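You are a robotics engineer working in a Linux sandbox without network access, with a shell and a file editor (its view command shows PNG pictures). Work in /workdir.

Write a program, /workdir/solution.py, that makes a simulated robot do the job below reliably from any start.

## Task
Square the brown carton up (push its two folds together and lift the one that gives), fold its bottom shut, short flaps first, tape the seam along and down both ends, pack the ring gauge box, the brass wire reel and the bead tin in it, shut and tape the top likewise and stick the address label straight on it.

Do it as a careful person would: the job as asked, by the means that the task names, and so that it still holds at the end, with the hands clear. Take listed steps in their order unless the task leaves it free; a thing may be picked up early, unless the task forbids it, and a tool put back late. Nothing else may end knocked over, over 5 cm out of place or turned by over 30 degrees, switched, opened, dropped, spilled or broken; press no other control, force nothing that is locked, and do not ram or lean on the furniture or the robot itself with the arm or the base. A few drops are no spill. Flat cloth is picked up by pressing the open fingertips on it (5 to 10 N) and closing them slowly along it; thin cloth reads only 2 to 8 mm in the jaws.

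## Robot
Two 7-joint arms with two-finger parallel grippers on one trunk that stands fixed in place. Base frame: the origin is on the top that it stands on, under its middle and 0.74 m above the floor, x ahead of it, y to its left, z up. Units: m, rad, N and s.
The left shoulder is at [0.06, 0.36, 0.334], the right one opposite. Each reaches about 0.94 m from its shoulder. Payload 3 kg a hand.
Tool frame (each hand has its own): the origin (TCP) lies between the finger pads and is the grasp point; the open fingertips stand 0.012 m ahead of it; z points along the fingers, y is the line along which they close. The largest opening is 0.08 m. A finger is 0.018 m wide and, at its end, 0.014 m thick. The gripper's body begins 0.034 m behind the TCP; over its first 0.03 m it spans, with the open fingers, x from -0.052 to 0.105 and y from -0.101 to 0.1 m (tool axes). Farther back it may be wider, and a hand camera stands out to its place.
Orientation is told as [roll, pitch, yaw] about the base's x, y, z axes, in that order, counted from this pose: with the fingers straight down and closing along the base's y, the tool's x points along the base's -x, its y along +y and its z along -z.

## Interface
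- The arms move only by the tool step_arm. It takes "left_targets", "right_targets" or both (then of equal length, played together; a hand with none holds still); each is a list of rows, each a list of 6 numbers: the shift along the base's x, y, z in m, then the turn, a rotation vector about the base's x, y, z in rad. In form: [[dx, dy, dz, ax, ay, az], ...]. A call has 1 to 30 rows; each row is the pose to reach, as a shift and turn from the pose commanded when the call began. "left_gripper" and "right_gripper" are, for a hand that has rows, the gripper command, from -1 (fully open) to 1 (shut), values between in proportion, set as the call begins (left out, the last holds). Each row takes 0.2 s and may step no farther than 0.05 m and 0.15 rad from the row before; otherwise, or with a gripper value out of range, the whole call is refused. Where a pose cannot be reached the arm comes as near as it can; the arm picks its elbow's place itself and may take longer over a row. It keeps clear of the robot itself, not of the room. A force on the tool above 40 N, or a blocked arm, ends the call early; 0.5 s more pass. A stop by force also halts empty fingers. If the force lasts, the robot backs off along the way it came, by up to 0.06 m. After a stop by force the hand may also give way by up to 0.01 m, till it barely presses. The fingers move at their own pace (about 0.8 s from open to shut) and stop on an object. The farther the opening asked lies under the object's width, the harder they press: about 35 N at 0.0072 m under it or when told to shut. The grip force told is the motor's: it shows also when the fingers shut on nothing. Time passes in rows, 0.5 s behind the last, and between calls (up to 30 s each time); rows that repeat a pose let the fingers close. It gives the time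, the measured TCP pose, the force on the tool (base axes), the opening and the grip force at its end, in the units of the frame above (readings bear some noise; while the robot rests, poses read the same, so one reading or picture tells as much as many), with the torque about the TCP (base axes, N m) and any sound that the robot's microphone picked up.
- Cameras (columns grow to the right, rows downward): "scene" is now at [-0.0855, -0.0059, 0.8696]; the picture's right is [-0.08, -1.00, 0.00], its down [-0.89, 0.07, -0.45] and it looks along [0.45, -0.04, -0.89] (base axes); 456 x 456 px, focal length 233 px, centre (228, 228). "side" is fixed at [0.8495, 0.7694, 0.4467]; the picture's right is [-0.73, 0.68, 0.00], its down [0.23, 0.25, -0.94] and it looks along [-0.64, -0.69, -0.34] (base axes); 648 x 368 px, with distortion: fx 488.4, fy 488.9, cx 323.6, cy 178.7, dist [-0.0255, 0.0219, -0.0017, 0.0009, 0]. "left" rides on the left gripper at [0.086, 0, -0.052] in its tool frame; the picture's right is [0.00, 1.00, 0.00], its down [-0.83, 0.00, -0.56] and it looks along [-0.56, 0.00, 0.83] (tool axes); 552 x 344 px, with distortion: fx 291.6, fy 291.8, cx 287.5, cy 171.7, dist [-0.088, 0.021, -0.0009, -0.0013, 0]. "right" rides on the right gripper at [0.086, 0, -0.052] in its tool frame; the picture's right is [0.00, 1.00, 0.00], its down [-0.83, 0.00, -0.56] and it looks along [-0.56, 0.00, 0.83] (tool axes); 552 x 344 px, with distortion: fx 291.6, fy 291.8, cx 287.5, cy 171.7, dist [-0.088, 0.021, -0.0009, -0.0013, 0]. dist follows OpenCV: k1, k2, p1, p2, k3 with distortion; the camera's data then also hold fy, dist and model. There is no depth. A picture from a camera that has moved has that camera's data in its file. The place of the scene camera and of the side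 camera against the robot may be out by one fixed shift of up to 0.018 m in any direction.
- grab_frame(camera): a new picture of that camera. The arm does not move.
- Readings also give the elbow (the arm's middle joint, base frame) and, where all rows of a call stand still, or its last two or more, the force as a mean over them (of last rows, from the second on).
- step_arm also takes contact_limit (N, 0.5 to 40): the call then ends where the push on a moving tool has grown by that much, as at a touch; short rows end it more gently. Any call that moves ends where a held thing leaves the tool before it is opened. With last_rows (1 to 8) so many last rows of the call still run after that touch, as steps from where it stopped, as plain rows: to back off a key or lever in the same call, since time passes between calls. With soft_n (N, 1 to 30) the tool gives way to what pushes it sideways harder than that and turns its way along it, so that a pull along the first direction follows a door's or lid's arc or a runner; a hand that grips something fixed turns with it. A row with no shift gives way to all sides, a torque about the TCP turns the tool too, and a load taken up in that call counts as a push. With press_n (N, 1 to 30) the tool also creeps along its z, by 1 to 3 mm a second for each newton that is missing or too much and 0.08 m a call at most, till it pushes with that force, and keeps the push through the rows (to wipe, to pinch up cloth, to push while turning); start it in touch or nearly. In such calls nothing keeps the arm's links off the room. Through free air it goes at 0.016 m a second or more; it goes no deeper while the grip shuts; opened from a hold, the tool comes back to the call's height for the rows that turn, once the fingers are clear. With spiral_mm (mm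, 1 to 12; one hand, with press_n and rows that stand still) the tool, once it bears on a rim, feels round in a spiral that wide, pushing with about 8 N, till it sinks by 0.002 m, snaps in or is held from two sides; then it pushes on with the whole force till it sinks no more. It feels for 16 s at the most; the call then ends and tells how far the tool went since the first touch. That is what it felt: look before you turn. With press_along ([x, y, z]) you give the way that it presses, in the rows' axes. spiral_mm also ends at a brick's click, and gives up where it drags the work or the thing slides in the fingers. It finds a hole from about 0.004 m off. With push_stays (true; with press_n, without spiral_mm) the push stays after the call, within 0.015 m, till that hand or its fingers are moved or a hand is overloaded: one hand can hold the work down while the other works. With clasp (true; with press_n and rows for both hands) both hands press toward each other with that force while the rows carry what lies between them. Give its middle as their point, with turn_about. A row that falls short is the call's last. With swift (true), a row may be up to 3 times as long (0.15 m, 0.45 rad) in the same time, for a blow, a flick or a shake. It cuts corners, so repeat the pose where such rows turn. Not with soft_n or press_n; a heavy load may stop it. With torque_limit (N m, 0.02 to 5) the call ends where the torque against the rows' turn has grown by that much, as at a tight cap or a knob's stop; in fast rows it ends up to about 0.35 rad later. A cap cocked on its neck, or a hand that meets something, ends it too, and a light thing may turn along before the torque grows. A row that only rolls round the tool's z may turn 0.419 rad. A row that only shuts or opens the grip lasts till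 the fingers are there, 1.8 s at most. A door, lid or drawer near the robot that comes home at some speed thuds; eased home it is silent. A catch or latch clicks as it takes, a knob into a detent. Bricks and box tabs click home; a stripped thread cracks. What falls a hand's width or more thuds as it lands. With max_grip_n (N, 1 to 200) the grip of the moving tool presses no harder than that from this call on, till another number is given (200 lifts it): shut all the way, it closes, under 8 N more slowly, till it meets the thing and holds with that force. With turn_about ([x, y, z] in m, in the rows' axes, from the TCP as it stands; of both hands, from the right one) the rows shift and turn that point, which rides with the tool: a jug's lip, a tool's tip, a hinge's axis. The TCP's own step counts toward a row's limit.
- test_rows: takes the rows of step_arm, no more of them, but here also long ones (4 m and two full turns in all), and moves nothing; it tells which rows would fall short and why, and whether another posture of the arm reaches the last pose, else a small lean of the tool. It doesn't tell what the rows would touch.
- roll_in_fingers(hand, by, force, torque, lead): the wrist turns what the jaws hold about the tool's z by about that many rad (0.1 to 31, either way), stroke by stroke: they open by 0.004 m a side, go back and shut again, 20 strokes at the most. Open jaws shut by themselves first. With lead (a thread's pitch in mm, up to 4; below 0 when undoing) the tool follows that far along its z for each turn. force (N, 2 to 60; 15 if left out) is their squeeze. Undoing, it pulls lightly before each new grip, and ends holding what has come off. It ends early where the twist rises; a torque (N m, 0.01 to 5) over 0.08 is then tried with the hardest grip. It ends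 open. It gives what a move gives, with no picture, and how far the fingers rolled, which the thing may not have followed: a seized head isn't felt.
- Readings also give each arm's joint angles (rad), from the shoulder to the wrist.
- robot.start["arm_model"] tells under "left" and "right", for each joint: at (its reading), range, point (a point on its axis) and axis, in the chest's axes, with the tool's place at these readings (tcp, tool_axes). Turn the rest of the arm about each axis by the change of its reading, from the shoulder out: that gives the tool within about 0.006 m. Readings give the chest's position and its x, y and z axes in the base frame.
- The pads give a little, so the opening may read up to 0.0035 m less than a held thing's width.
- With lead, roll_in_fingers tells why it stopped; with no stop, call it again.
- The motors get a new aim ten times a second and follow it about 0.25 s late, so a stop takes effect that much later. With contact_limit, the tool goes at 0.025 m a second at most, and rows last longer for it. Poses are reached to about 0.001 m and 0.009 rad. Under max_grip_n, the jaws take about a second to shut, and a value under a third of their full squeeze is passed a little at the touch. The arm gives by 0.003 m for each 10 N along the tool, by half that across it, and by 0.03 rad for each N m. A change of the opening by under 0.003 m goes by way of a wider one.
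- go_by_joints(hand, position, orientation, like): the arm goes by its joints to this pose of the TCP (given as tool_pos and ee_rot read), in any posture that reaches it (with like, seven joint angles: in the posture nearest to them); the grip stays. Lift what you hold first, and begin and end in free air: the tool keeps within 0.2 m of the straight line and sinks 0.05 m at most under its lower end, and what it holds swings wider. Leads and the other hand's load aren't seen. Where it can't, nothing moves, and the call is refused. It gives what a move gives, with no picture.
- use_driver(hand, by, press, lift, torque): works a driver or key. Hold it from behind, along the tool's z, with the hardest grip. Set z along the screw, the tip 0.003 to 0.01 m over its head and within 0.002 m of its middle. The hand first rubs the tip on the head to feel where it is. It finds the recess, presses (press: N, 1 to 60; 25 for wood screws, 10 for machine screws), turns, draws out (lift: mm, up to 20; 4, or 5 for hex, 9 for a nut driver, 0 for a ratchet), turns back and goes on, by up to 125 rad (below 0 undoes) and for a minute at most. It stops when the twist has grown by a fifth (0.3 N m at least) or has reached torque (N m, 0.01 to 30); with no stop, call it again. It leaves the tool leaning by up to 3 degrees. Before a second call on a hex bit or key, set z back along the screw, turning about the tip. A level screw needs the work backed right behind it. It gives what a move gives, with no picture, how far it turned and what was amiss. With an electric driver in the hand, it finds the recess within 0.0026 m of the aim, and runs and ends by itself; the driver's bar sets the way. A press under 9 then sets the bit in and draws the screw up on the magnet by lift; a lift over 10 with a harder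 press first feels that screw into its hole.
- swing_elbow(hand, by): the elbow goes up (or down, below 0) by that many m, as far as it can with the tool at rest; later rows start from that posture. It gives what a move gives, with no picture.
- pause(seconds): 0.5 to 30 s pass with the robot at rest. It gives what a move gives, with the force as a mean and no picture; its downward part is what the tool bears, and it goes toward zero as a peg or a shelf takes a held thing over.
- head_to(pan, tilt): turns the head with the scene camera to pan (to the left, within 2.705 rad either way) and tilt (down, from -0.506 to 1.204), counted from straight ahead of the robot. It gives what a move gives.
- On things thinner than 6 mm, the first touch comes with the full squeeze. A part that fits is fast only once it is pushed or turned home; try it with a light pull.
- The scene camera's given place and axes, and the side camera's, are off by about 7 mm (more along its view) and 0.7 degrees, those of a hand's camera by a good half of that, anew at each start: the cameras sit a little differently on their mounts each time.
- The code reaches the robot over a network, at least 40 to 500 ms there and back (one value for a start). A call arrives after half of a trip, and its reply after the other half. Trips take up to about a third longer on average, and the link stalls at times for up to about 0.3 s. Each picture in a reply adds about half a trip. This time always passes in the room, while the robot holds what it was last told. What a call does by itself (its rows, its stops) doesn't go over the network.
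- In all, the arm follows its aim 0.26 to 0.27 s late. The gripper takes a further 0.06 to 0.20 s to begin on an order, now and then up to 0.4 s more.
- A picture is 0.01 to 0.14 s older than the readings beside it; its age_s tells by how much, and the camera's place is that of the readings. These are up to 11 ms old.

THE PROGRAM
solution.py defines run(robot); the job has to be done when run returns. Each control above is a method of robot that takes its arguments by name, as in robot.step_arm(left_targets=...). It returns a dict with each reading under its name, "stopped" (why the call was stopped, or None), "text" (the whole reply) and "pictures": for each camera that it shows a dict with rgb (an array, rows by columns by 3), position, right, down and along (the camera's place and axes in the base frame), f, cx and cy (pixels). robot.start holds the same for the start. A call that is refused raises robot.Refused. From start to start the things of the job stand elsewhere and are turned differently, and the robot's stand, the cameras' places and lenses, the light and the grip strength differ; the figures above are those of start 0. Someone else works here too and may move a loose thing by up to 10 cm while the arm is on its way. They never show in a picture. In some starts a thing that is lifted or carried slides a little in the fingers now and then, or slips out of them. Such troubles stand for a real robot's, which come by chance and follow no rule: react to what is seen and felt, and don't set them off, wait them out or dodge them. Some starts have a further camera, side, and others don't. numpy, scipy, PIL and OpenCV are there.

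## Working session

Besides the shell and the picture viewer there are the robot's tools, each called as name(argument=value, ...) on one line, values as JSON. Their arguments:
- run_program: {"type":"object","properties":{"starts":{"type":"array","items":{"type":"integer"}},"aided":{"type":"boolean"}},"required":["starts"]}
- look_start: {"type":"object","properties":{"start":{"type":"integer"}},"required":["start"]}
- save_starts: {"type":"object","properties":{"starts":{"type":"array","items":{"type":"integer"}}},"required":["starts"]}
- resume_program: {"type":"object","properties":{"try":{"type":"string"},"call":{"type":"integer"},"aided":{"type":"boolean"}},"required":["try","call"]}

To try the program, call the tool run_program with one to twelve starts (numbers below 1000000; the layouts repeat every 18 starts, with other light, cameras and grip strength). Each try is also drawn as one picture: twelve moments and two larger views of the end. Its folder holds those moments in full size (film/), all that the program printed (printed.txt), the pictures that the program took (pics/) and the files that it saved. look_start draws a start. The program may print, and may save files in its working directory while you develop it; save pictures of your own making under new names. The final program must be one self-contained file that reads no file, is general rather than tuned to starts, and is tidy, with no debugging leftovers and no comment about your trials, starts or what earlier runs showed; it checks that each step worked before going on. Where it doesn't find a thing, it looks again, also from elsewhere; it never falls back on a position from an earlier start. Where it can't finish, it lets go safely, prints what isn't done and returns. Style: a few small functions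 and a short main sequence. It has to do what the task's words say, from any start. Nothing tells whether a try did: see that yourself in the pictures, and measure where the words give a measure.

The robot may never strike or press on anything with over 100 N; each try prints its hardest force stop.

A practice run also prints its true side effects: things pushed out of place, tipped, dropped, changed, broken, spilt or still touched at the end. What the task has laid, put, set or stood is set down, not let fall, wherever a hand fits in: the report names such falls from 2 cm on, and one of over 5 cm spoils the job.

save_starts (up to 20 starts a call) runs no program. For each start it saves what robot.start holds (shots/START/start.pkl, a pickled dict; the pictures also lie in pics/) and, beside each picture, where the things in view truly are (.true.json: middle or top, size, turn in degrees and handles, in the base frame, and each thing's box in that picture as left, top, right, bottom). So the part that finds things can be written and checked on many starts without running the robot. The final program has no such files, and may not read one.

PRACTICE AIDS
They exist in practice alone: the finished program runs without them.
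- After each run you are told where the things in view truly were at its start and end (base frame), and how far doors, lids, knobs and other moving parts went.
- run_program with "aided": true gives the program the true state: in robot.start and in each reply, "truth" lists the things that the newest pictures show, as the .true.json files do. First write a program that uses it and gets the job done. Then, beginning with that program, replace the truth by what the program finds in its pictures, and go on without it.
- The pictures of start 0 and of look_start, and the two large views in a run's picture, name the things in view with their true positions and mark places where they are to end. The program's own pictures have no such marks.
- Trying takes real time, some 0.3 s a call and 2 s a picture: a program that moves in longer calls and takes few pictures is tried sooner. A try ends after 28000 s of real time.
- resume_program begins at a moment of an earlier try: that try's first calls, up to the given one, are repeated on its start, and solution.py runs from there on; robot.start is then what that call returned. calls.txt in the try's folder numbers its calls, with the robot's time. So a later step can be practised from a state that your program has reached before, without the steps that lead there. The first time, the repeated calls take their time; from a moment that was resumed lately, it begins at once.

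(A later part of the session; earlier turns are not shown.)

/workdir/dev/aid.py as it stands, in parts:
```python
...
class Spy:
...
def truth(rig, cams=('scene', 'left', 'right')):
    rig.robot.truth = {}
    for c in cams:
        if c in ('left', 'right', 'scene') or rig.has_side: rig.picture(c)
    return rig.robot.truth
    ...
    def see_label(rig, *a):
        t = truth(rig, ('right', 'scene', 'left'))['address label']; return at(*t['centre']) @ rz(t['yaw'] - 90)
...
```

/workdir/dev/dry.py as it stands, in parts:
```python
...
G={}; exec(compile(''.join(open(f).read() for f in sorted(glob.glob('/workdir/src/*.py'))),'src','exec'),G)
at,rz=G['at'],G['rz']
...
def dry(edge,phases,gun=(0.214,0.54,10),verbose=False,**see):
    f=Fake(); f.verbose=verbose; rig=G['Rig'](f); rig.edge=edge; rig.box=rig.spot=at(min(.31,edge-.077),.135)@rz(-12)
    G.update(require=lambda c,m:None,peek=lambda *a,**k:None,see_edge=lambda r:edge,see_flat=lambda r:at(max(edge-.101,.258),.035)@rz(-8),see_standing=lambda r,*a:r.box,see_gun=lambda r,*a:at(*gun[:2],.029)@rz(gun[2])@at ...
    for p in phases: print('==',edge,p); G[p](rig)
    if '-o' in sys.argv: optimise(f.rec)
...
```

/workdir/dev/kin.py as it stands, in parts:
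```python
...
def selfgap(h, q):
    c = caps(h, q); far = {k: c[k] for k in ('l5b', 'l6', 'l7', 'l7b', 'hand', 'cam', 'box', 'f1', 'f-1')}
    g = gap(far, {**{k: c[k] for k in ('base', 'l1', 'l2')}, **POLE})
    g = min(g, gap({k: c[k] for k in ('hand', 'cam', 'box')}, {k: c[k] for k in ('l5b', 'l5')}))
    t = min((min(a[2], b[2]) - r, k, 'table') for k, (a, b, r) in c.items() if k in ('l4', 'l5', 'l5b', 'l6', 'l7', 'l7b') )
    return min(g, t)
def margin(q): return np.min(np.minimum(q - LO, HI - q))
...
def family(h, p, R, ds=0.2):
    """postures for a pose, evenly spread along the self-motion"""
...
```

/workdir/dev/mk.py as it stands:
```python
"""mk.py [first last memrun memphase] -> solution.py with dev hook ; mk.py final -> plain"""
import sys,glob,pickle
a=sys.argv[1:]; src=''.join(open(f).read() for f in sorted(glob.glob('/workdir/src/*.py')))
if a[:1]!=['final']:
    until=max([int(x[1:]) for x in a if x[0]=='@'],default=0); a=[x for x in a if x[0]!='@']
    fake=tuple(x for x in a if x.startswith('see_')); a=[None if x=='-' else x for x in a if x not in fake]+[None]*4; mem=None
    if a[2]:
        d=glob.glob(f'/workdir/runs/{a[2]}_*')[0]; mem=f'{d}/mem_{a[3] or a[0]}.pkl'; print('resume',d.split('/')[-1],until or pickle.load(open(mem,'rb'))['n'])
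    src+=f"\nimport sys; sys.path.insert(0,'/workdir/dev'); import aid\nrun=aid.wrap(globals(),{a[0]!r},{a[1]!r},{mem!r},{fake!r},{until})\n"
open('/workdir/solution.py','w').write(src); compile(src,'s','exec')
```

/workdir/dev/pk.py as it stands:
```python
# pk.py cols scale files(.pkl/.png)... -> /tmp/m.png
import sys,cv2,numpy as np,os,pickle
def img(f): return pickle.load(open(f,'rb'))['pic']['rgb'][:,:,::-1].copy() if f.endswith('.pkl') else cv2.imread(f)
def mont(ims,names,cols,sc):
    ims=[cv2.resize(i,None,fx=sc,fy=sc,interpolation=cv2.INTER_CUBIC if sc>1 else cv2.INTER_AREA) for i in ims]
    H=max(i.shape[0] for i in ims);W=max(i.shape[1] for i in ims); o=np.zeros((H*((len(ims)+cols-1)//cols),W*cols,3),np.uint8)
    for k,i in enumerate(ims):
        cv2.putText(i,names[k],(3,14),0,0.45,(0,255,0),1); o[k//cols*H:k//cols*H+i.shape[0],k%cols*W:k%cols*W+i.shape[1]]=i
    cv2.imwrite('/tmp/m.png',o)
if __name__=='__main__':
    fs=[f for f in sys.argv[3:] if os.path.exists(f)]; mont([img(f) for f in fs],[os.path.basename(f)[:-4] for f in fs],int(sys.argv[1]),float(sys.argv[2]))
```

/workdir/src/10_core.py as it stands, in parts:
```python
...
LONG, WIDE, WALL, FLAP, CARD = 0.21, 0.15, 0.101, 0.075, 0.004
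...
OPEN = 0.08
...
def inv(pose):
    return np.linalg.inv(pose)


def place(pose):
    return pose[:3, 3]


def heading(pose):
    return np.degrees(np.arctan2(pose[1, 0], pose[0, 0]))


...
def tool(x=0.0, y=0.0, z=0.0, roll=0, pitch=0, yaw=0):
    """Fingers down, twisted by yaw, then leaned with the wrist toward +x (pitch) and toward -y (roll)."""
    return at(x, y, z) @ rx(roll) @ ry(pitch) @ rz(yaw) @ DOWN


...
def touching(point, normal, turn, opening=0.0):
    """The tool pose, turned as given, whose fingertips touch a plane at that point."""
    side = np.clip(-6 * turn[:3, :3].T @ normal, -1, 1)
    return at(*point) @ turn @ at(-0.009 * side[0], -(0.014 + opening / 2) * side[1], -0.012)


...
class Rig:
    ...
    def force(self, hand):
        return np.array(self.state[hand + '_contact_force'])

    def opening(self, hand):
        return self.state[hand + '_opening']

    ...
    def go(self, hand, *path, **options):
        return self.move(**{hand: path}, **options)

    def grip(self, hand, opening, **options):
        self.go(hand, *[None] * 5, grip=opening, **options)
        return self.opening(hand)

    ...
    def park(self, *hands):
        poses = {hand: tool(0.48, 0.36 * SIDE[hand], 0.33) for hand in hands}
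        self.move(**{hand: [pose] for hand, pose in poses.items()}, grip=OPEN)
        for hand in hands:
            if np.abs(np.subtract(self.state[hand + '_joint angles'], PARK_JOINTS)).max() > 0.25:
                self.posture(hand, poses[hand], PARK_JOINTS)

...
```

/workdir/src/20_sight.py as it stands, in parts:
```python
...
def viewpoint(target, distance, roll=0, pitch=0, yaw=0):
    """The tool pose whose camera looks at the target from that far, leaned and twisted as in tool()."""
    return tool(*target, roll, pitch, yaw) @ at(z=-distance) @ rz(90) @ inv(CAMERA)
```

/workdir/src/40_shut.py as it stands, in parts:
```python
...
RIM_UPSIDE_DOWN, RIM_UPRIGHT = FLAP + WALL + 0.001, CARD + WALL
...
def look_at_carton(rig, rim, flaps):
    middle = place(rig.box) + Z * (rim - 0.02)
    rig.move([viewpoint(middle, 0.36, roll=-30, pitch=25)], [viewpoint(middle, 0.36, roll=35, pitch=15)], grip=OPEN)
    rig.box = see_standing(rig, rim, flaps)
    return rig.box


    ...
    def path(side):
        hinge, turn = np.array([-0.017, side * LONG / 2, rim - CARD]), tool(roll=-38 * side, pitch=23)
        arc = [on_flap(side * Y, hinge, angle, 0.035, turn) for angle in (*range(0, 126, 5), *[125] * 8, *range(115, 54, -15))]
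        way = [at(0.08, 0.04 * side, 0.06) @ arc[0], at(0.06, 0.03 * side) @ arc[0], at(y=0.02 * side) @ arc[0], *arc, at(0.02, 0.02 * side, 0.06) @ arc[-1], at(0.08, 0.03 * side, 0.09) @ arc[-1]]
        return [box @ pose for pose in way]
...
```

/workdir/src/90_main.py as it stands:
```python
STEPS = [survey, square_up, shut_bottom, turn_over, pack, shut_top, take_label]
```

```bash
cd /workdir; python dev/pk.py 4 0.9 runs/036_start7/p0{09,14,19,24,29}*_left.pkl runs/036_start7/p0{10,25,30}*_right.pkl; cut -c1-150 runs/036_start7/log.txt | grep " R "
```

```text
[1] st13 R p=[0.2543 -0.1399 0.2219] F=[0.9 0.5 -0.5] T=[0.0 0.0 -0.0] o=0.0799 q=[0.3 0.1 0.2 2.4 0.5 1.8 0.3]  
[5] st18 R p=[0.1768 -0.1303 0.0828] F=[0.1 -0.8 -0.1] T=[-0.0 -0.0 0.0] o=0.0296 q=[0.4 0.2 0.4 2.7 0.6 1.1 -1.3]  
[6] st9 R p=[0.1318 -0.1296 0.0836] F=[0.0 -0.3 0.4] T=[0.0 -0.0 -0.0] o=0.0296 q=[0.4 0.1 0.4 2.8 0.7 1.0 -1.3]  
[7] st5 R p=[0.1356 -0.13 0.0875] F=[6.7 -3.1 15.2] T=[0.0 0.5 0.2] o=0.0045 q=[0.4 0.1 0.4 2.8 0.7 1.0 -1.3]  
[12] st8 R p=[0.1409 -0.1299 0.1024] F=[-0.7 0.0 -0.1] T=[-0.0 -0.0 0.0] o=0.0 q=[0.4 0.1 0.4 2.8 0.7 1.1 -1.3]  
[17] st8 R p=[0.1619 -0.13 0.1327] F=[-0.3 0.2 -0.1] T=[-0.0 -0.0 -0.0] o=0.0 q=[0.4 -0.0 0.4 2.8 0.6 1.2 -1.3]  
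[22] st14 R p=[0.283 -0.1316 0.2024] F=[-0.3 0.4 -0.2] T=[0.0 0.0 0.0] o=0.0 q=[0.2 0.0 0.3 2.5 0.4 1.5 -1.2]  
[27] st4 R p=[0.2855 -0.129 0.2029] F=[-0.7 0.3 -0.3] T=[0.0 0.0 0.0] o=0.0 q=[0.2 0.3 0.3 2.2 0.4 1.8 -1.3]  
```

View /tmp/m.png

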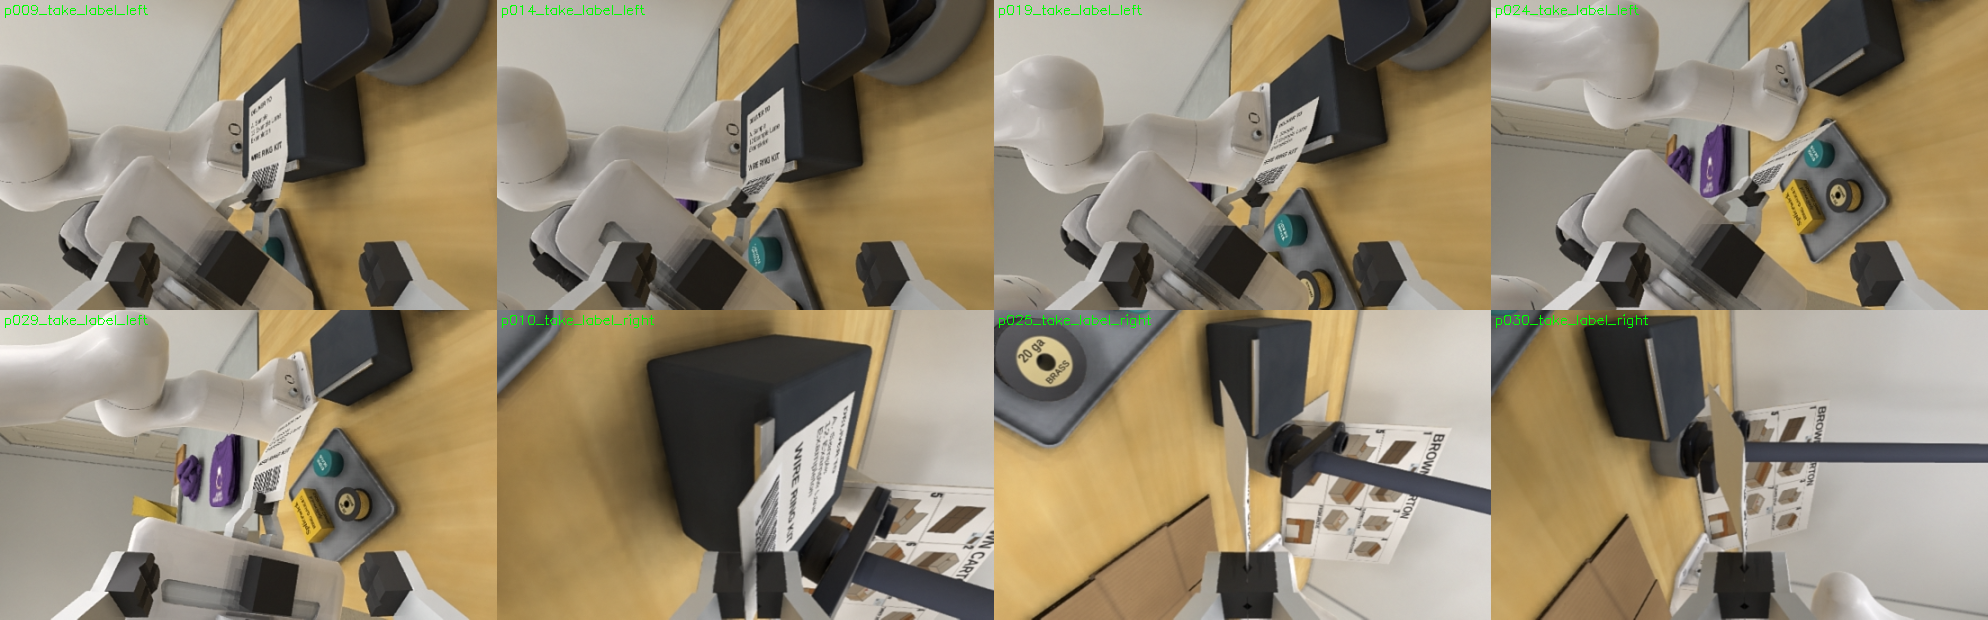

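```bash
cd /workdir; cat > src/70_label.py <<'E'
# ---------------------------------------------------------------- the label
# Its frame lies in its middle, with x toward the end that stands out of the feeder.

def on_label(label, x, z):
    """The right hand, pinching the label's end."""
    return label @ tool(x, 0, z, pitch=52, yaw=90)


def take_label(rig):
    rig.go('right', viewpoint((0.1, -0.14, 0.075), 0.3, pitch=35), grip=OPEN)
    label = see_label(rig)
    rig.go('right', on_label(label, 0.15, 0.11), on_label(label, 0.09, 0.014), grip=0.04)
    rig.go('right', on_label(label, 0.049, 0.014), step=0.008)
    rig.grip('right', 0)
    rig.go('right', on_label(label, 0.055, 0.03), on_label(label, 0.075, 0.06), step=0.004)
    rig.go('right', on_label(label, 0.12, 0.16), step=0.02)


def stick_label(rig):
    top = RIM_UPRIGHT + CARD
    box = look_at_carton(rig, RIM_UPRIGHT, (90, 90))
    goal = box @ at(-0.033, 0, top) @ rz(-90)
    rig.go('left', viewpoint(place(goal), 0.25, roll=-35), grip=0.03)
    take_label(rig)
    rig.go('right', on_label(goal, 0.05, 0.16), on_label(goal, 0.019, 0.1), step=0.02, swing=5)
    lookat(rig, 'a')
    rig.go('right', on_label(goal, 0.019, 0.085), on_label(goal, 0.04, 0.055), step=0.004)
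    lookat(rig, 'b')
    rig.go('right', on_label(goal, 0.05, 0.026), step=0.004)
    lookat(rig, 'c')

    def press(x, z):
        return goal @ touching((x, 0, z), Z, tool(pitch=-15), 0.03)
    rig.go('left', press(-0.045, 0.08), press(-0.045, 0.01))
    for x in (-0.045, -0.025):
        rig.go('left', press(x, 0.008), press(x, 0.003))
        rig.go('left', *[None] * 8, press_n=10, press_along=[0, 0, -1], push_stays=True)
    lookat(rig, 'd')
    rig.grip('right', 0.01)
    lookat(rig, 'e')
    rig.go('right', on_label(goal, 0.08, 0.03), step=0.003)
    lookat(rig, 'f')
    rig.go('right', viewpoint(place(goal), 0.22, roll=50))
    lookat(rig, 'g')
    last = -0.025
    for x in (-0.005, 0.015, 0.032, 0.048):
        rig.go('left', press(last, 0.012), press(x, 0.012), press(x, 0.003))
        rig.go('left', *[None] * 8, press_n=10, press_along=[0, 0, -1])
        last = x
    rig.go('left', press(last, 0.05), viewpoint(place(goal), 0.25, roll=-35))
    lookat(rig, 'h')
    rig.park('left', 'right')


def lookat(rig, tag):
    T = truth(rig, ('left', 'right', 'side'))
    t = T.get('address label'); box = rig.box
    print(tag, rig.robot.n, t and (place(inv(box) @ at(*t['centre'])), t['yaw'] - heading(box), t['tilt'], t['foot_top_z']), rig.opening('right'), rig.force('right'), rig.force('left'))


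E
sed -i 's/take_label\]/stick_label]/' src/90_main.py; python dev/mk.py stick_label stick_label 034 end; sed -n 1,200p dev/dry.py
```

```text
resume 034_start7 279
"""kinematic dry run: dry.py edge phase[,phase] [gunx guny gunyaw]"""
import sys,glob,traceback,numpy as np
from kin import *
G={}; exec(compile(''.join(open(f).read() for f in sorted(glob.glob('/workdir/src/*.py'))),'src','exec'),G)
at,rz=G['at'],G['rz']
class Fake:
    Refused=RuntimeError
    def __init__(s): s.q={h:np.array(G['PARK_JOINTS']) for h in ('left','right')}; s.o={'left':.08,'right':.08}; s.verbose=False; s.rec=[]; s.start=s.state()
    def state(s,stop=None):
        d={'stopped':stop,'text':''}
        for h in s.q:
            p,R=fk(h,s.q[h]); d.update({h+'_tool_pos':p,h+'_ee_rot':Rot.from_matrix(R@DOWN).as_euler('xyz'),h+'_contact_force':np.zeros(3),h+'_opening':s.o[h],h+'_joint angles':s.q[h]})
        return d
    def where(s):
        f=[f for f in traceback.extract_stack() if f.filename=='src' and f.name not in ('call','move','go','grip','posture','park','roll')]; return f'{f[-1].name}:{f[-1].lineno}'
    def step_arm(s,**k):
        Q={}
        for h in s.q:
            if h+'_gripper' in k: s.o[h]=0.04*(1-k[h+'_gripper']) or (0.047 if s.where().startswith('pick') else 0)
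            if h+'_targets' in k:
                p,R=fk(h,s.q[h]); rows=np.array(k[h+'_targets']); Q[h]=track(h,s.q[h],[(p+r[:3],Rot.from_rotvec(r[3:]).as_matrix()@R) for r in rows],step=0.03)
        n=len(rows); s.rec.append((s.where(),{h:[fk(h,q) for q in Q[h]] for h in Q},{h:Q.get(h,[s.q[h]]*n) for h in s.q},dict(s.o))); idx=sorted(set(range(0,n,3))|{n-1}); out=[]
        for h in Q:
            m=min((margin(q),int(np.argmin(np.minimum(q-LO,HI-q)))+1) for q in Q[h]); g=min(selfgap(h,Q[h][i]) for i in idx); s.q[h]=Q[h][-1]
            if s.verbose or m[0]<0.04 or (g[0]<0.005 and g[2]!='table'): out.append(f'{h[0].upper()} m={m[0]:.2f}(j{m[1]}) gap={g[0]:.3f} {g[1]}-{g[2]} q={np.round(s.q[h],1).tolist()}')
        gg=min(gap(*[caps(h,Q[h][i] if h in Q else s.q[h],s.o[h]) for h in s.q]) for i in idx)
        if gg[0]<0.0: out.append('ARMS %.3f %s-%s'%gg)
        if out: print(s.where(),' | '.join(out).replace(', ',' '))
        return s.state('as was asked' if 'contact_limit' in k and s.where()[:4] not in ('pick','stow') else None)
    def go_by_joints(s,hand,position,orientation,like):
        s.rec.append((s.where(),hand,(np.array(position),Rot.from_euler('xyz',orientation).as_matrix()@DOWN),s.q[hand])); S=family(hand,*s.rec[-1][2],ds=0.1)
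        if not S: print(s.where(),'UNREACHABLE'); return s.state()
        q=min(S,key=lambda q:np.linalg.norm(q-like))
        if s.verbose: print(s.where(),hand,'posture',np.round(s.q[hand],1),'->',np.round(q,1))
        s.q[hand]=q; return s.state()
    def pause(s,**k): return s.state()
def dry(edge,phases,gun=(0.214,0.54,10),verbose=False,**see):
    f=Fake(); f.verbose=verbose; rig=G['Rig'](f); rig.edge=edge; rig.box=rig.spot=at(min(.31,edge-.077),.135)@rz(-12)
    G.update(require=lambda c,m:None,peek=lambda *a,**k:None,see_edge=lambda r:edge,see_flat=lambda r:at(max(edge-.101,.258),.035)@rz(-8),see_standing=lambda r,*a:r.box,see_gun=lambda r,*a:at(*gun[:2],.029)@rz(gun[2])@at(-.142,.0435),**see)
    for p in phases: print('==',edge,p); G[p](rig)
    if '-o' in sys.argv: optimise(f.rec)
def optimise(rec):
    for i,(w,h,pose,q_in) in enumerate(rec):
        if not isinstance(h,str) or np.allclose(pose[0],[.48,.36*(1 if h=='left' else -1),.33]): continue
        o='left' if h=='right' else 'right'; S=[]; O=[]
        for r in rec[i+1:]:
            if isinstance(r[1],str):
                if r[1]==h: break
                continue
            if r[0].startswith('park') or (h in r[1] and np.allclose(r[1][h][-1][0],[.48,.36*(1 if h=='left' else -1),.33],atol=.002)): break
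            n=len(r[2][h])
            for j in sorted(set(range(2,n,4))|{n-1}): S.append(fk(h,r[2][h][j])); O.append((caps(o,r[2][o][j],r[3][o]),r[3][h]))
        res=[]
        for q0 in [q_in]+family(h,*pose,ds=0.3):
            if q0 is not q_in and (abs(q0[0])>1.9 or abs(q0[2])>1.9): continue
            Q=track(h,q0,S,step=0.05); m=min(margin(q) for q in [q0]+Q)
            if m<-0.1 and q0 is not q_in: continue
            g=min(selfgap(h,q) for q in Q); a=min(gap({k:v for k,v in caps(h,q,op).items() if k[0]=='l'},c) for q,(c,op) in zip(Q,O))
            res.append((min(m,.3)+5*min(g[0] if g[2]!='table' else .04,.04)+5*min(a[0],.05)-.025*np.linalg.norm(q0-q_in),m,g,a,q0,Q[-1]))
        f=lambda r:('m=%.2f'%r[1]+' s=%.3f %s-%s'%r[2]+' a=%.3f %s-%s '%r[3]+str(np.round(r[4],1).tolist())).replace(', ',' ')
        print('OPT',w,h[0],'IN',f(res[0]),'BEST',f(max(res,key=lambda t:t[0])))
if __name__=='__main__':
    for e in sys.argv[1].split(','): dry(float(e),sys.argv[2].split(','),*([] if float(e)>0.35 else [(0.101,0.552,1)]),verbose='-v' in sys.argv)
```

```bash
cd /workdir; python - <<'E'
s=open('src/70_label.py').read()
s=s.replace("rig.go('left', viewpoint(place(goal), 0.25, roll=-35), grip=0.03)","view = viewpoint(place(goal), 0.3, roll=-40, pitch=25)\n    rig.go('left', view, grip=0)")
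s=s.replace("Z, tool(pitch=-15), 0.03)","Z, tool(pitch=-15, roll=-18))")
s=s.replace("press(last, 0.05), viewpoint(place(goal), 0.25, roll=-35))","press(last, 0.05), view)")
open('src/70_label.py','w').write(s)
s=open('dev/dry.py').read()
s=s.replace("peek=lambda *a,**k:None,","peek=lambda *a,**k:None,lookat=lambda *a:None,see_label=lambda r,*a:{.31:at(.01,-.17,.075)@rz(-23),.34:at(.04,-.18,.075)@rz(-6),.42:at(.08,-.17,.075)@rz(18),.39:at(.04,-.15,.075),.37:at(.04,-.13,.075)@rz(-7),.375:at(.03,-.13,.075)}.get(edge,at(.08,-.13,.075)),")
s=s.replace("**see)\n    for","**see)\n    for")
open('dev/dry.py','w').write(s)
s=open('dev/drypack.py').read(); print(s)
E
cd dev; python dry.py 0.41,0.42,0.39,0.37,0.375,0.34,0.31 stick_label
```

```text
import json
from dry import *
def layout(k):
    T={}
    for f in glob.glob(f'/workdir/shots/{k}/pics/*.true.json'):
        d=json.load(open(f)); d=d if isinstance(d,list) else d.get('things',d)
        for t in d: T[t['name']]=t
    return T
EDGE={9: .42, 6: .39, 11: .37, 16: .375, 12: .34, 13: .31}
if __name__=='__main__':
  for k in map(int,sys.argv[1].split(',')):
    T=layout(k); fr=lambda n:at(*T[n]['centre'])@rz(T[n]['yaw']); print('LAYOUT',k)
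    def see_items(r): 
        r.__dict__.setdefault('done',set()); 
        if not r.things and not r.done: r.things.update({n:fr(n) for n in G['ITEMS']}); r.done.add(1)
    dry(EDGE.get(k,.41),sys.argv[2].split(','),verbose='-v' in sys.argv,see_items=see_items,see_label=lambda r,*a:fr('address label')@rz(-90))

== 0.41 stick_label
stick_label:676 R m=0.01(j5) gap=0.089 hand-l5b q=[0.2 0.3 0.8 2.5 2.9 0.4 -1.6]
stick_label:686 R m=0.01(j5) gap=0.089 hand-l5b q=[0.2 0.3 0.8 2.5 2.9 0.4 -1.6]
stick_label:688 R m=0.01(j5) gap=0.089 cam-plate q=[0.2 0.2 0.9 2.6 2.8 0.4 -1.5]
== 0.42 stick_label
stick_label:676 R m=0.01(j5) gap=0.089 hand-l5b q=[0.3 0.3 0.8 2.5 2.8 0.4 -1.6]
stick_label:686 R m=0.01(j5) gap=0.089 hand-l5b q=[0.3 0.3 0.8 2.5 2.8 0.4 -1.6]
stick_label:688 R m=0.02(j5) gap=0.089 cam-plate q=[0.2 0.2 0.9 2.6 2.8 0.4 -1.5]
== 0.39 stick_label
stick_label:674 R m=0.03(j5) gap=0.091 hand-l5b q=[0.2 0.2 1.0 2.4 2.8 0.3 -1.6]
stick_label:676 R m=-0.01(j5) gap=0.088 hand-l5b q=[0.2 0.3 0.9 2.5 2.9 0.4 -1.7]
stick_label:686 R m=-0.01(j5) gap=0.088 hand-l5b q=[0.2 0.3 0.9 2.5 2.9 0.4 -1.7]
stick_label:688 R m=-0.00(j5) gap=0.088 hand-l5b q=[0.1 0.2 1.0 2.6 2.8 0.4 -1.5]
== 0.37 stick_label
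stick_label:672 R m=-0.11(j5) gap=0.073 l6-pole q=[-0.1 0.2 1.3 2.4 3.0 0.2 -1.7]
stick_label:674 R m=-0.14(j5) gap=0.084 hand-l5b q=[-0.0 0.3 1.1 2.4 3.0 0.3 -1.8]
stick_label:676 R m=-0.14(j5) gap=0.082 hand-l5b q=[0.0 0.3 1.0 2.5 3.0 0.4 -1.9]
stick_label:686 R m=-0.14(j5) gap=0.082 hand-l5b q=[0.0 0.3 1.0 2.5 3.0 0.4 -1.9]
stick_label:688 R m=-0.13(j5) gap=0.077 cam-plate q=[-0.1 0.3 1.2 2.6 2.9 0.4 -1.7]
stick_label:690 R m=-0.35(j6) gap=0.079 hand-l5b q=[-0.4 1.6 1.6 2.0 2.3 -0.9 -2.0]
stick_label:699 R m=-1.02(j6) gap=0.063 hand-l5 q=[-1.1 1.1 1.8 2.0 2.1 -1.6 -2.1]
== 0.375 stick_label
stick_label:672 R m=0.00(j5) gap=0.070 l5b-l2 q=[-0.0 0.2 1.2 2.4 2.9 0.2 -1.6]
stick_label:674 R m=-0.06(j5) gap=0.088 hand-l5b q=[0.1 0.2 1.1 2.4 2.9 0.3 -1.7]
stick_label:676 R m=-0.08(j5) gap=0.085 hand-l5b q=[0.1 0.3 1.0 2.5 2.9 0.4 -1.8]
stick_label:686 R m=-0.08(j5) gap=0.085 hand-l5b q=[0.1 0.3 1.0 2.5 2.9 0.4 -1.8]
stick_label:688 R m=-0.08(j5) gap=0.080 cam-plate q=[-0.0 0.2 1.1 2.6 2.9 0.4 -1.6]
stick_label:690 R m=-0.43(j6) gap=0.080 hand-l5b q=[-0.4 1.7 1.7 2.0 2.2 -1.0 -2.0]
stick_label:699 R m=-1.11(j6) gap=0.043 hand-l5 q=[-1.1 1.2 1.9 2.0 2.0 -1.7 -2.1]
== 0.34 stick_label
take_label:659 R m=-0.01(j4) gap=-0.008 cam-base q=[0.5 -0.0 0.4 3.0 0.9 1.0 -1.4]
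take_label:660 R m=-0.01(j4) gap=-0.008 cam-base q=[0.5 -0.0 0.4 3.0 0.9 1.0 -1.4]
take_label:661 R m=-0.01(j4) gap=-0.007 cam-base q=[0.4 -0.3 0.3 3.0 0.7 1.2 -1.3]
take_label:662 R m=0.02(j4) gap=0.037 cam-base q=[0.3 -0.5 0.2 2.9 0.5 1.6 -1.2]
stick_label:681 L m=-0.02(j4) gap=0.047 l5b-l1 q=[0.4 -0.4 0.3 3.1 0.7 0.8 -1.7]
stick_label:683 L m=-0.02(j4) gap=0.045 l5b-l1 q=[0.4 -0.4 0.3 3.1 0.7 0.8 -1.7]
stick_label:684 L m=-0.02(j4) gap=0.045 l5b-l1 q=[0.4 -0.4 0.3 3.1 0.7 0.8 -1.7]
stick_label:683 L m=0.00(j4) gap=0.049 l5b-l1 q=[0.4 -0.4 0.3 3.0 0.8 0.7 -1.7]
stick_label:684 L m=0.01(j4) gap=0.049 l5b-l1 q=[0.4 -0.4 0.3 3.0 0.8 0.7 -1.7]
stick_label:694 L m=0.00(j4) gap=0.050 l5b-l1 q=[0.5 -0.3 0.4 3.0 0.8 0.7 -1.6]
stick_label:695 L m=0.03(j4) gap=0.054 l5b-l1 q=[0.5 -0.3 0.4 3.0 0.8 0.7 -1.6]
stick_label:694 L m=0.03(j4) gap=0.055 l5b-l1 q=[0.5 -0.3 0.4 3.0 0.8 0.7 -1.6]
== 0.31 stick_label
take_label:658 R m=-0.13(j4) gap=-0.043 cam-base q=[0.5 -0.1 0.2 3.2 1.0 1.0 -1.5]
take_label:659 R m=-0.17(j4) gap=-0.043 cam-base q=[0.7 -0.2 0.3 3.2 1.3 1.0 -1.5]
take_label:660 R m=-0.17(j4) gap=-0.038 cam-base q=[0.7 -0.2 0.3 3.2 1.3 1.0 -1.5]
take_label:661 R m=-0.21(j4) gap=-0.038 cam-base q=[0.5 -0.5 0.2 3.3 0.9 1.2 -1.2]
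take_label:662 R m=-0.21(j4) gap=-0.024 l5b-l2 q=[0.3 -0.9 0.1 3.1 0.6 1.7 -1.0]
stick_label:672 R m=-0.10(j4) gap=-0.004 l5b-l2 q=[0.2 -0.7 1.2 2.7 2.2 0.5 -0.2]
stick_label:681 L m=-0.10(j4) gap=0.021 l5b-l1 q=[0.5 -0.5 0.3 3.1 0.8 0.8 -1.6]
stick_label:683 L m=-0.10(j4) gap=0.020 l5b-l1 q=[0.5 -0.5 0.3 3.1 0.8 0.8 -1.6]
stick_label:684 L m=-0.09(j4) gap=0.020 l5b-l1 q=[0.5 -0.5 0.3 3.1 0.8 0.8 -1.6]
stick_label:683 L m=-0.07(j4) gap=0.024 l5b-l1 q=[0.5 -0.4 0.3 3.1 0.8 0.8 -1.6]
stick_label:684 L m=-0.07(j4) gap=0.024 l5b-l1 q=[0.5 -0.4 0.3 3.1 0.8 0.8 -1.6]
stick_label:694 L m=-0.07(j4) gap=0.026 l5b-l1 q=[0.6 -0.4 0.4 3.1 0.9 0.7 -1.6]
stick_label:695 L m=-0.03(j4) gap=0.031 l5b-l1 q=[0.6 -0.4 0.4 3.1 0.9 0.7 -1.6]
stick_label:694 L m=-0.04(j4) gap=0.032 l5b-l1 q=[0.6 -0.4 0.4 3.0 0.9 0.7 -1.6]
stick_label:695 L m=0.00(j4) gap=0.039 l5b-l1 q=[0.6 -0.4 0.4 3.0 0.9 0.7 -1.6]
stick_label:694 L m=0.00(j4) gap=0.040 l5b-l1 q=[0.6 -0.3 0.4 3.0 0.9 0.7 -1.5]
stick_label:695 L m=0.04(j4) gap=0.047 l5b-l1 q=[0.6 -0.3 0.4 3.0 0.9 0.7 -1.5]
stick_label:694 L m=0.03(j4) gap=0.047 l5b-l1 q=[0.6 -0.3 0.4 3.0 1.0 0.7 -1.5]
```

```bash
cd /workdir; cat dev/kin.py; cat > /tmp/lab.py <<'E'
import sys; sys.path.insert(0,'/workdir/dev')
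from dry import *
ry,tool=G['ry'],G['tool']
L={.31:at(.01,-.17,.075)@rz(-23),.34:at(.04,-.18,.075)@rz(-6),.42:at(.08,-.17,.075)@rz(18),.41:at(.08,-.13,.075)}
def best(h,P):
    S=[q for q in family(h,P[:3,3],P[:3,:3],ds=0.2) if abs(q[0])<1.9 and abs(q[2])<1.9]
    if not S: return 'none'
    r=max(((min(margin(q),.3)+5*min(selfgap(h,q)[0],.04),margin(q),selfgap(h,q),q) for q in S),key=lambda t:t[0])
    return 'm=%.2f'%r[1]+' s=%.3f %s-%s '%r[2]+str(np.round(r[3],1).tolist()).replace(', ',' ')
for yaw in (90,-90):
  for phi in (0,20,35):
    on=lambda l,x,z:l@tool(x,0,z,pitch=52,yaw=yaw)@ry(phi*np.sign(-yaw)*-1)
    P=on(at(),0,0); print('yaw',yaw,'phi',phi,'wrist',np.round(-P[:3,2],2))
    for e,l in L.items():
        goal=at(min(.31,e-.077),.135)@rz(-12)@at(-.033,0,.109)@rz(-90)
        print('  ',e,best('right',on(l,.049,.014)),'|',best('right',on(goal,.05,.026)) if e in (.31,.41) else '')
E
python /tmp/lab.py
```

```text
"""Own kinematic + capsule model of the (mirror symmetric) two-arm robot. Everything is computed for the RIGHT arm; left by mirroring."""
import numpy as np
from lib import *
LO = np.array([-2.862, -1.728, -2.862, 0.105, -2.862, -0.576, -3.648]); HI = np.array([2.862, 1.728, 2.862, 3.037, 2.862, 3.124, 2.077])
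M = np.diag([1., -1., 1.])
def Rz(a): c, s = np.cos(a), np.sin(a); return np.array([[c, -s, 0], [s, c, 0], [0, 0, 1]])
def Ry(a): c, s = np.cos(a), np.sin(a); return np.array([[c, 0, s], [0, 1, 0], [-s, 0, c]])
def chain(q):
    S = V(0.06, -0.36, 0.334)
    R1 = Rz(q[0]); R2 = R1 @ Ry(q[1]); R3 = R2 @ Rz(q[2]); E = S + R3 @ V(0.0825, 0, 0.316)
    R4 = R3 @ Ry(q[3]); W = E + R4 @ V(-0.0825, 0, 0.384); R5 = R4 @ Rz(q[4]); R6 = R5 @ Ry(q[5])
    F = W + R6 @ V(-0.088, 0, 0); R7 = R6 @ Rz(q[6]); T = F + R7 @ V(0, 0, 0.207)
    pts = [S, S, S, E, W, W, F]; ax = [Z, R1[:, 1], R2[:, 2], R3[:, 1], R4[:, 2], R5[:, 1], R6[:, 2]]
    return T, R7, np.array(pts), np.array(ax), (R1, R2, R3, R4, R5, R6, R7)
def mir(h, p, R): return (p, R) if h == 'right' else (M @ p, M @ R @ M)
def fk(h, q):
    T, R, *_ = chain(q); return mir(h, T, R)
def jac(q):
    T, R, P, A, _ = chain(q); return T, R, np.vstack([np.cross(A, T - P).T, A.T])
def swivel_ik(h, p, R, n=72):
    """all analytic solutions over q7 samples"""
    p, R = mir(h, np.asarray(p, float), R); out = []; S = V(0.06, -0.36, 0.334)
    a, b = np.hypot(.0825, .316), np.hypot(.0825, .384); off = np.arctan2(.0825, .316) + np.arctan2(.0825, .384)
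    for q7 in np.linspace(LO[6], HI[6], n):
        R6 = R @ Rz(-q7); W = p - 0.207 * R[:, 2] + 0.088 * R6[:, 0]; d = np.linalg.norm(W - S)
        c = (d * d - a * a - b * b) / (2 * a * b)
        if abs(c) > 1: continue
        q4 = np.arccos(c) + off
        if q4 > HI[3]: continue
        w4 = Ry(-q4) @ V(.0825, 0, .316) + V(-.0825, 0, .384); w6 = R6.T @ (W - S)
        # Rz(-q5) w4 = Ry(q6) w6
        s5 = -w6[1] / w4[0]
        if abs(s5) > 1: continue
        for q5 in (np.arcsin(s5), np.pi - np.arcsin(s5)):
            q5 = (q5 + np.pi) % (2 * np.pi) - np.pi
            w5 = Rz(-q5) @ w4; q6 = np.arctan2(w5[0], w5[2]) - np.arctan2(w6[0], w6[2]); q6 = (q6 + 1) % (2 * np.pi) - 1
            R3 = R6 @ Ry(-q6) @ Rz(-q5) @ Ry(-q4)
            for sg in (1, -1):
                q2 = sg * np.arccos(np.clip(R3[2, 2], -1, 1)); q1 = np.arctan2(sg * R3[1, 2], sg * R3[0, 2]); q3 = np.arctan2(sg * R3[2, 1], -sg * R3[2, 0])
                q = np.array([q1, q2, q3, q4, q5, q6, q7])
                if (q >= LO).all() and (q <= HI).all(): out.append(q)
    return out
def caps(h, q, opening=0.08):
    T, R, P, A, (R1, R2, R3, R4, R5, R6, R7) = chain(q); S, E, W, F = P[0], P[3], P[4], P[6]
    c = {'base': (V(.06, -.36, .0), V(.06, -.36, .10), .095), 'l1': (V(.06, -.36, .14), S, .065), 'l2': (S - .06 * A[1], S + .06 * A[1], .062),
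         'l3': (S + .07 * A[2], S + .24 * A[2], .062), 'l4': (E - .06 * A[3], E + .06 * A[3], .06), 'l5': (W - .31 * A[4], W - .21 * A[4], .06),
         'l5b': (W - .2 * A[4] - .08 * A[5], W - .08 * A[5], .04), 'l6': (W - .07 * A[5], W + .01 * A[5], .055), 'l7': (F - .04 * A[6], F + .08 * A[6], .048),
         'l7b': (F + .082 * A[6], F + .082 * A[6] + .06 * R7[:, 0], .03),
         'hand': (T + R @ V(0, -.075, -.065), T + R @ V(0, .075, -.065), .032), 'cam': (T + R @ V(.03, 0, -.085), T + R @ V(.09, 0, -.055), .018),
         'box': (T + R @ V(-.04, 0, -.085), T + R @ V(-.04, 0, -.055), .018)}
    for s in (1, -1): c[f'f{s}'] = (T + R @ V(0, s * (opening / 2 + .007), .004), T + R @ V(0, s * (opening / 2 + .013), -.034), .008)
    if h == 'left': c = {k: (M @ a, M @ b, r) for k, (a, b, r) in c.items()}
    return c
def segdist(a, b, c, d):
    u, v, w = b - a, d - c, a - c; A, B, C, D, E = u @ u, u @ v, v @ v, u @ w, v @ w; den = A * C - B * B
    s = min(1, max(0, (B * E - C * D) / den)) if den > 1e-12 else 0
    t = min(1, max(0, (B * s + E) / C)); s = min(1, max(0, (B * t - D) / A))
    return np.linalg.norm(w + s * u - t * v)
POLE = {'pole': (V(0, 0, 0), V(-0.09, 0, 0.85), .025), 'plate': (V(-.06, 0, .085), V(.06, 0, .085), .035), 'foot': (V(0, 0, 0), V(0, 0, .03), .05)}
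def gap(c1, c2):
    return min(((segdist(a, b, c, d) - r - s, k, l) for k, (a, b, r) in c1.items() for l, (c, d, s) in c2.items()))
def selfgap(h, q):
    c = caps(h, q); far = {k: c[k] for k in ('l5b', 'l6', 'l7', 'l7b', 'hand', 'cam', 'box', 'f1', 'f-1')}
    g = gap(far, {**{k: c[k] for k in ('base', 'l1', 'l2')}, **POLE})
    g = min(g, gap({k: c[k] for k in ('hand', 'cam', 'box')}, {k: c[k] for k in ('l5b', 'l5')}))
    t = min((min(a[2], b[2]) - r, k, 'table') for k, (a, b, r) in c.items() if k in ('l4', 'l5', 'l5b', 'l6', 'l7', 'l7b') )
    return min(g, t)
def margin(q): return np.min(np.minimum(q - LO, HI - q))
def best(h, p, R, n=72):
    s = [(min(margin(q), 0.4) + 5 * min(selfgap(h, q)[0], 0.04) - 0.03 * (abs(q[0]) + abs(q[2]) + abs(q[4])), q) for q in swivel_ik(h, p, R, n) if abs(q[2]) < 2.0 and abs(q[0]) < 2.2]
    return max(s, key=lambda t: t[0])[1] if s else None
def report(h, p, R, tag=''):
    q = best(h, p, R)
    if q is None: print(tag, h, 'UNREACHABLE'); return
    g = selfgap(h, q); print(tag, h, np.round(q, 2), 'margin %.2f' % margin(q), 'gap %.3f %s-%s' % g); return q
def track(h, q, poses, w=np.ones(7), step=0.01, null=0.0, home=None):
    """follow poses by pseudo-inverse; returns q at each pose"""
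    q = np.array(q, float); out = []
    for p, R in poses:
        p, R = mir(h, np.asarray(p, float), R); p0, R0, _ = jac(q); a = rotvec(R @ R0.T)
        n = int(max(np.linalg.norm(p - p0) / step, np.linalg.norm(a) / (3 * step))) + 1
        for i in list(range(1, n + 1)) + [n, n]:
            T, Rq, J = jac(q); e = np.r_[p0 + (p - p0) * i / n - T, rotvec(Rot.from_rotvec(a * i / n).as_matrix() @ R0 @ Rq.T)]
            Jw = J * w; Ji = w[:, None] * (Jw.T @ np.linalg.inv(Jw @ Jw.T + 1e-5 * np.eye(6))); dq = Ji @ e
            if null: dq += (np.eye(7) - Ji @ J) @ (null * ((LO + HI) / 2 if home is None else home) - null * q)
            q = q + dq
        out.append(q.copy())
    return out
def search(h, S, tag='', n=60, step=0.03):
    res = []
    for q0 in swivel_ik(h, *S[0], n=n):
        if abs(q0[0]) > 2 or abs(q0[2]) > 2 or margin(q0) < 0.03: continue
        Q = track(h, q0, S, step=step); m = min(margin(q) for q in Q)
        if m < 0 or np.linalg.norm(fk(h, Q[-1])[0] - S[-1][0]) > 0.002: continue
        g = min(selfgap(h, q) for q in Q); res.append((min(m, 0.35) + 5 * min(g[0], 0.04) - 0.02 * (abs(q0[0]) + abs(q0[2])), m, g, q0, Q[-1]))
    res.sort(key=lambda t: -t[0])
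    if tag: print(tag, h[0], len(res), *((round(res[0][1], 2), '%.3f %s %s' % res[0][2], np.round(res[0][3], 1), np.round(res[0][4], 1)) if res else ()))
    return res

def family(h, p, R, ds=0.2):
    """postures for a pose, evenly spread along the self-motion"""
    out = []; pm, Rm = mir(h, np.asarray(p, float), R)
    for q0 in swivel_ik(h, p, R, 90):
        if any(np.linalg.norm(q0 - q) < ds * 1.2 for q in out): continue
        out.append(q0)
        for sg in (1, -1):
            q = q0.copy(); prev = None
            for i in range(300):
                T, Rq, J = jac(q); n = np.linalg.svd(J)[2][-1]
                n = n * (sg if prev is None else np.sign(n @ prev)); prev = n
                q = q + n * ds / 4 + np.linalg.pinv(J) @ np.r_[pm - T, rotvec(Rm @ Rq.T)]
                if margin(q) < 0: break
                if i % 4 == 3:
                    if any(np.linalg.norm(q - o) < ds * 0.6 for o in out): break
                    out.append(q.copy())
    return out
yaw 90 phi 0 wrist [ 0.79 -0.    0.62]
   0.31 m=0.13 s=-0.038 cam-base [-0.6 1.0 1.0 2.8 2.7 -0.4 -3.4] | m=0.20 s=0.047 hand-plate [-0.5 1.4 1.3 2.7 -2.7 0.8 -3.4]
   0.34 m=0.05 s=-0.008 cam-base [-1.5 1.7 1.0 3.0 -1.3 1.6 0.0] | 
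   0.42 m=0.36 s=0.068 hand-l5b [-0.6 -1.4 1.8 2.7 1.2 2.1 -2.1] | 
   0.41 m=0.31 s=0.051 l5b-l2 [-0.7 -1.3 1.7 2.7 1.4 2.2 -1.8] | m=0.31 s=0.037 l5b-pole [-0.6 -0.6 1.9 2.6 2.6 0.7 -0.7]
yaw 90 phi 20 wrist [0.74 0.34 0.58]
   0.31 m=0.07 s=-0.018 l5b-l2 [-0.3 -1.6 1.8 3.0 1.6 2.5 -1.6] | m=0.31 s=0.069 hand-plate [-0.2 0.6 1.3 2.5 2.5 0.2 -1.6]
   0.34 m=0.26 s=0.027 cam-base [-0.5 -1.4 1.8 2.8 1.3 2.2 -1.8] | 
   0.42 m=0.36 s=0.070 box-plate [1.8 0.3 -0.7 2.7 0.4 1.3 -1.4] | 
   0.41 m=0.38 s=0.073 box-plate [1.8 0.3 -0.8 2.7 0.6 1.3 -1.3] | m=0.38 s=0.083 hand-l5b [-0.3 0.9 1.3 2.3 2.5 -0.0 -1.8]
yaw 90 phi 35 wrist [0.65 0.57 0.5 ]
   0.31 m=0.24 s=0.010 cam-base [-0.4 -1.4 1.8 2.8 1.3 2.3 -1.6] | m=0.31 s=0.078 hand-l5b [-0.3 1.2 1.3 2.3 2.6 -0.2 -2.1]
   0.34 m=0.31 s=0.054 cam-base [-0.7 1.4 1.2 2.7 -0.8 1.6 0.1] | 
   0.42 m=0.45 s=0.053 box-plate [1.9 0.4 -0.7 2.6 0.3 1.4 -1.3] | 
   0.41 m=0.50 s=0.057 box-plate [1.8 0.4 -0.7 2.5 0.5 1.4 -1.3] | m=0.57 s=0.091 cam-l5b [-0.3 0.6 1.2 2.5 1.4 0.4 -0.6]
yaw -90 phi 0 wrist [ 0.79 -0.    0.62]
   0.31 m=0.13 s=0.008 box-base [-0.6 1.0 1.1 2.8 2.7 -0.4 -0.2] | m=0.20 s=0.047 hand-plate [-0.5 1.4 1.3 2.7 -2.7 0.8 -0.3]
   0.34 m=0.05 s=0.036 box-base [-1.5 1.7 1.0 3.0 -1.3 1.6 -3.1] | 
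   0.42 m=0.32 s=0.052 cam-plate [-0.6 -1.4 1.8 2.7 1.3 2.2 1.1] | 
   0.41 m=0.32 s=0.052 l5b-l2 [-0.6 -1.4 1.7 2.7 1.4 2.2 1.3] | m=0.27 s=0.093 cam-l5b [-0.6 1.3 1.3 2.5 -2.6 0.6 -0.4]
yaw -90 phi 20 wrist [0.74 0.34 0.58]
   0.31 m=0.04 s=0.028 box-base [-1.4 1.7 0.9 3.0 -1.3 1.6 -2.9] | m=0.34 s=0.069 hand-plate [-0.5 1.4 1.2 2.5 -2.4 0.3 -0.6]
   0.34 m=0.25 s=0.038 l5b-l2 [-0.5 -1.4 1.8 2.8 1.3 2.2 1.3] | 
   0.42 m=0.33 s=0.021 cam-plate [-0.6 1.4 1.3 2.6 -0.8 1.6 -3.3] | 
   0.41 m=0.37 s=0.038 cam-plate [-0.7 1.2 1.2 2.6 -0.7 1.4 -3.3] | m=0.33 s=0.044 l5b-pole [-0.6 -1.4 1.7 2.7 2.5 1.7 -3.3]
yaw -90 phi 35 wrist [0.65 0.57 0.5 ]
   0.31 m=0.24 s=0.033 l5b-l2 [-0.4 -1.5 1.8 2.8 1.3 2.4 1.5] | m=0.33 s=0.083 hand-plate [-0.4 1.2 1.4 2.7 0.6 -0.2 -3.3]
   0.34 m=0.31 s=0.034 cam-plate [-0.7 1.4 1.2 2.7 -0.8 1.5 -3.1] | 
   0.42 m=0.34 s=0.010 cam-plate [-0.4 1.3 1.3 2.5 -0.8 1.8 -3.3] | 
   0.41 m=0.37 s=0.016 cam-plate [-0.4 1.2 1.2 2.5 -0.6 1.5 -3.3] | m=0.31 s=0.092 box-l5b [-0.4 1.0 1.3 2.6 0.7 0.1 -3.3]
```

```bash
cd /workdir; python - <<'E'
s=open('src/70_label.py').read()
s=s.replace("return label @ tool(x, 0, z, pitch=52, yaw=90)","return label @ tool(x, 0, z, pitch=50, yaw=90) @ ry(35)")
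s=s.replace("at(-0.033, 0, top)","at(-0.033, -0.02, top)")
s=s.replace("on_label(goal, 0.019, 0.1)","on_label(goal, 0.016, 0.1)").replace("on_label(goal, 0.019, 0.085), on_label(goal, 0.04, 0.055)","on_label(goal, 0.016, 0.087), on_label(goal, 0.032, 0.065)").replace("on_label(goal, 0.05, 0.026)","on_label(goal, 0.042, 0.045)").replace("on_label(goal, 0.08, 0.03)","on_label(goal, 0.075, 0.04)")
s=s.replace("for x in (-0.045, -0.025):","for x in (-0.045,):").replace("last = -0.025","last = -0.045").replace("for x in (-0.005, 0.015, 0.032, 0.048)","for x in (-0.025, -0.005, 0.015, 0.032, 0.048)")
s=s.replace("tool(pitch=-15, roll=-18)","tool(pitch=-12, roll=-28)").replace("viewpoint(place(goal), 0.22, roll=50)","viewpoint(place(goal), 0.25, roll=45, pitch=20)")
open('src/70_label.py','w').write(s)
E
cd dev; python dry.py 0.41,0.42,0.39,0.37,0.375,0.34,0.31 stick_label | cut -c1-150
```

```text
== 0.41 stick_label
stick_label:694 ARMS -0.003 l7-hand
stick_label:695 ARMS -0.003 l7-hand
== 0.42 stick_label
stick_label:694 ARMS -0.003 l7-hand
stick_label:695 ARMS -0.003 l7-hand
== 0.39 stick_label
stick_label:694 ARMS -0.003 l7-hand
stick_label:695 ARMS -0.003 l7-hand
== 0.37 stick_label
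stick_label:694 ARMS -0.003 l7-hand
stick_label:695 ARMS -0.003 l7-hand
== 0.375 stick_label
stick_label:694 ARMS -0.003 l7-hand
stick_label:695 ARMS -0.003 l7-hand
== 0.34 stick_label
stick_label:694 ARMS -0.003 l7-hand
stick_label:695 ARMS -0.003 l7-hand
== 0.31 stick_label
stick_label:694 ARMS -0.003 l7-hand
stick_label:695 ARMS -0.003 l7-hand
```

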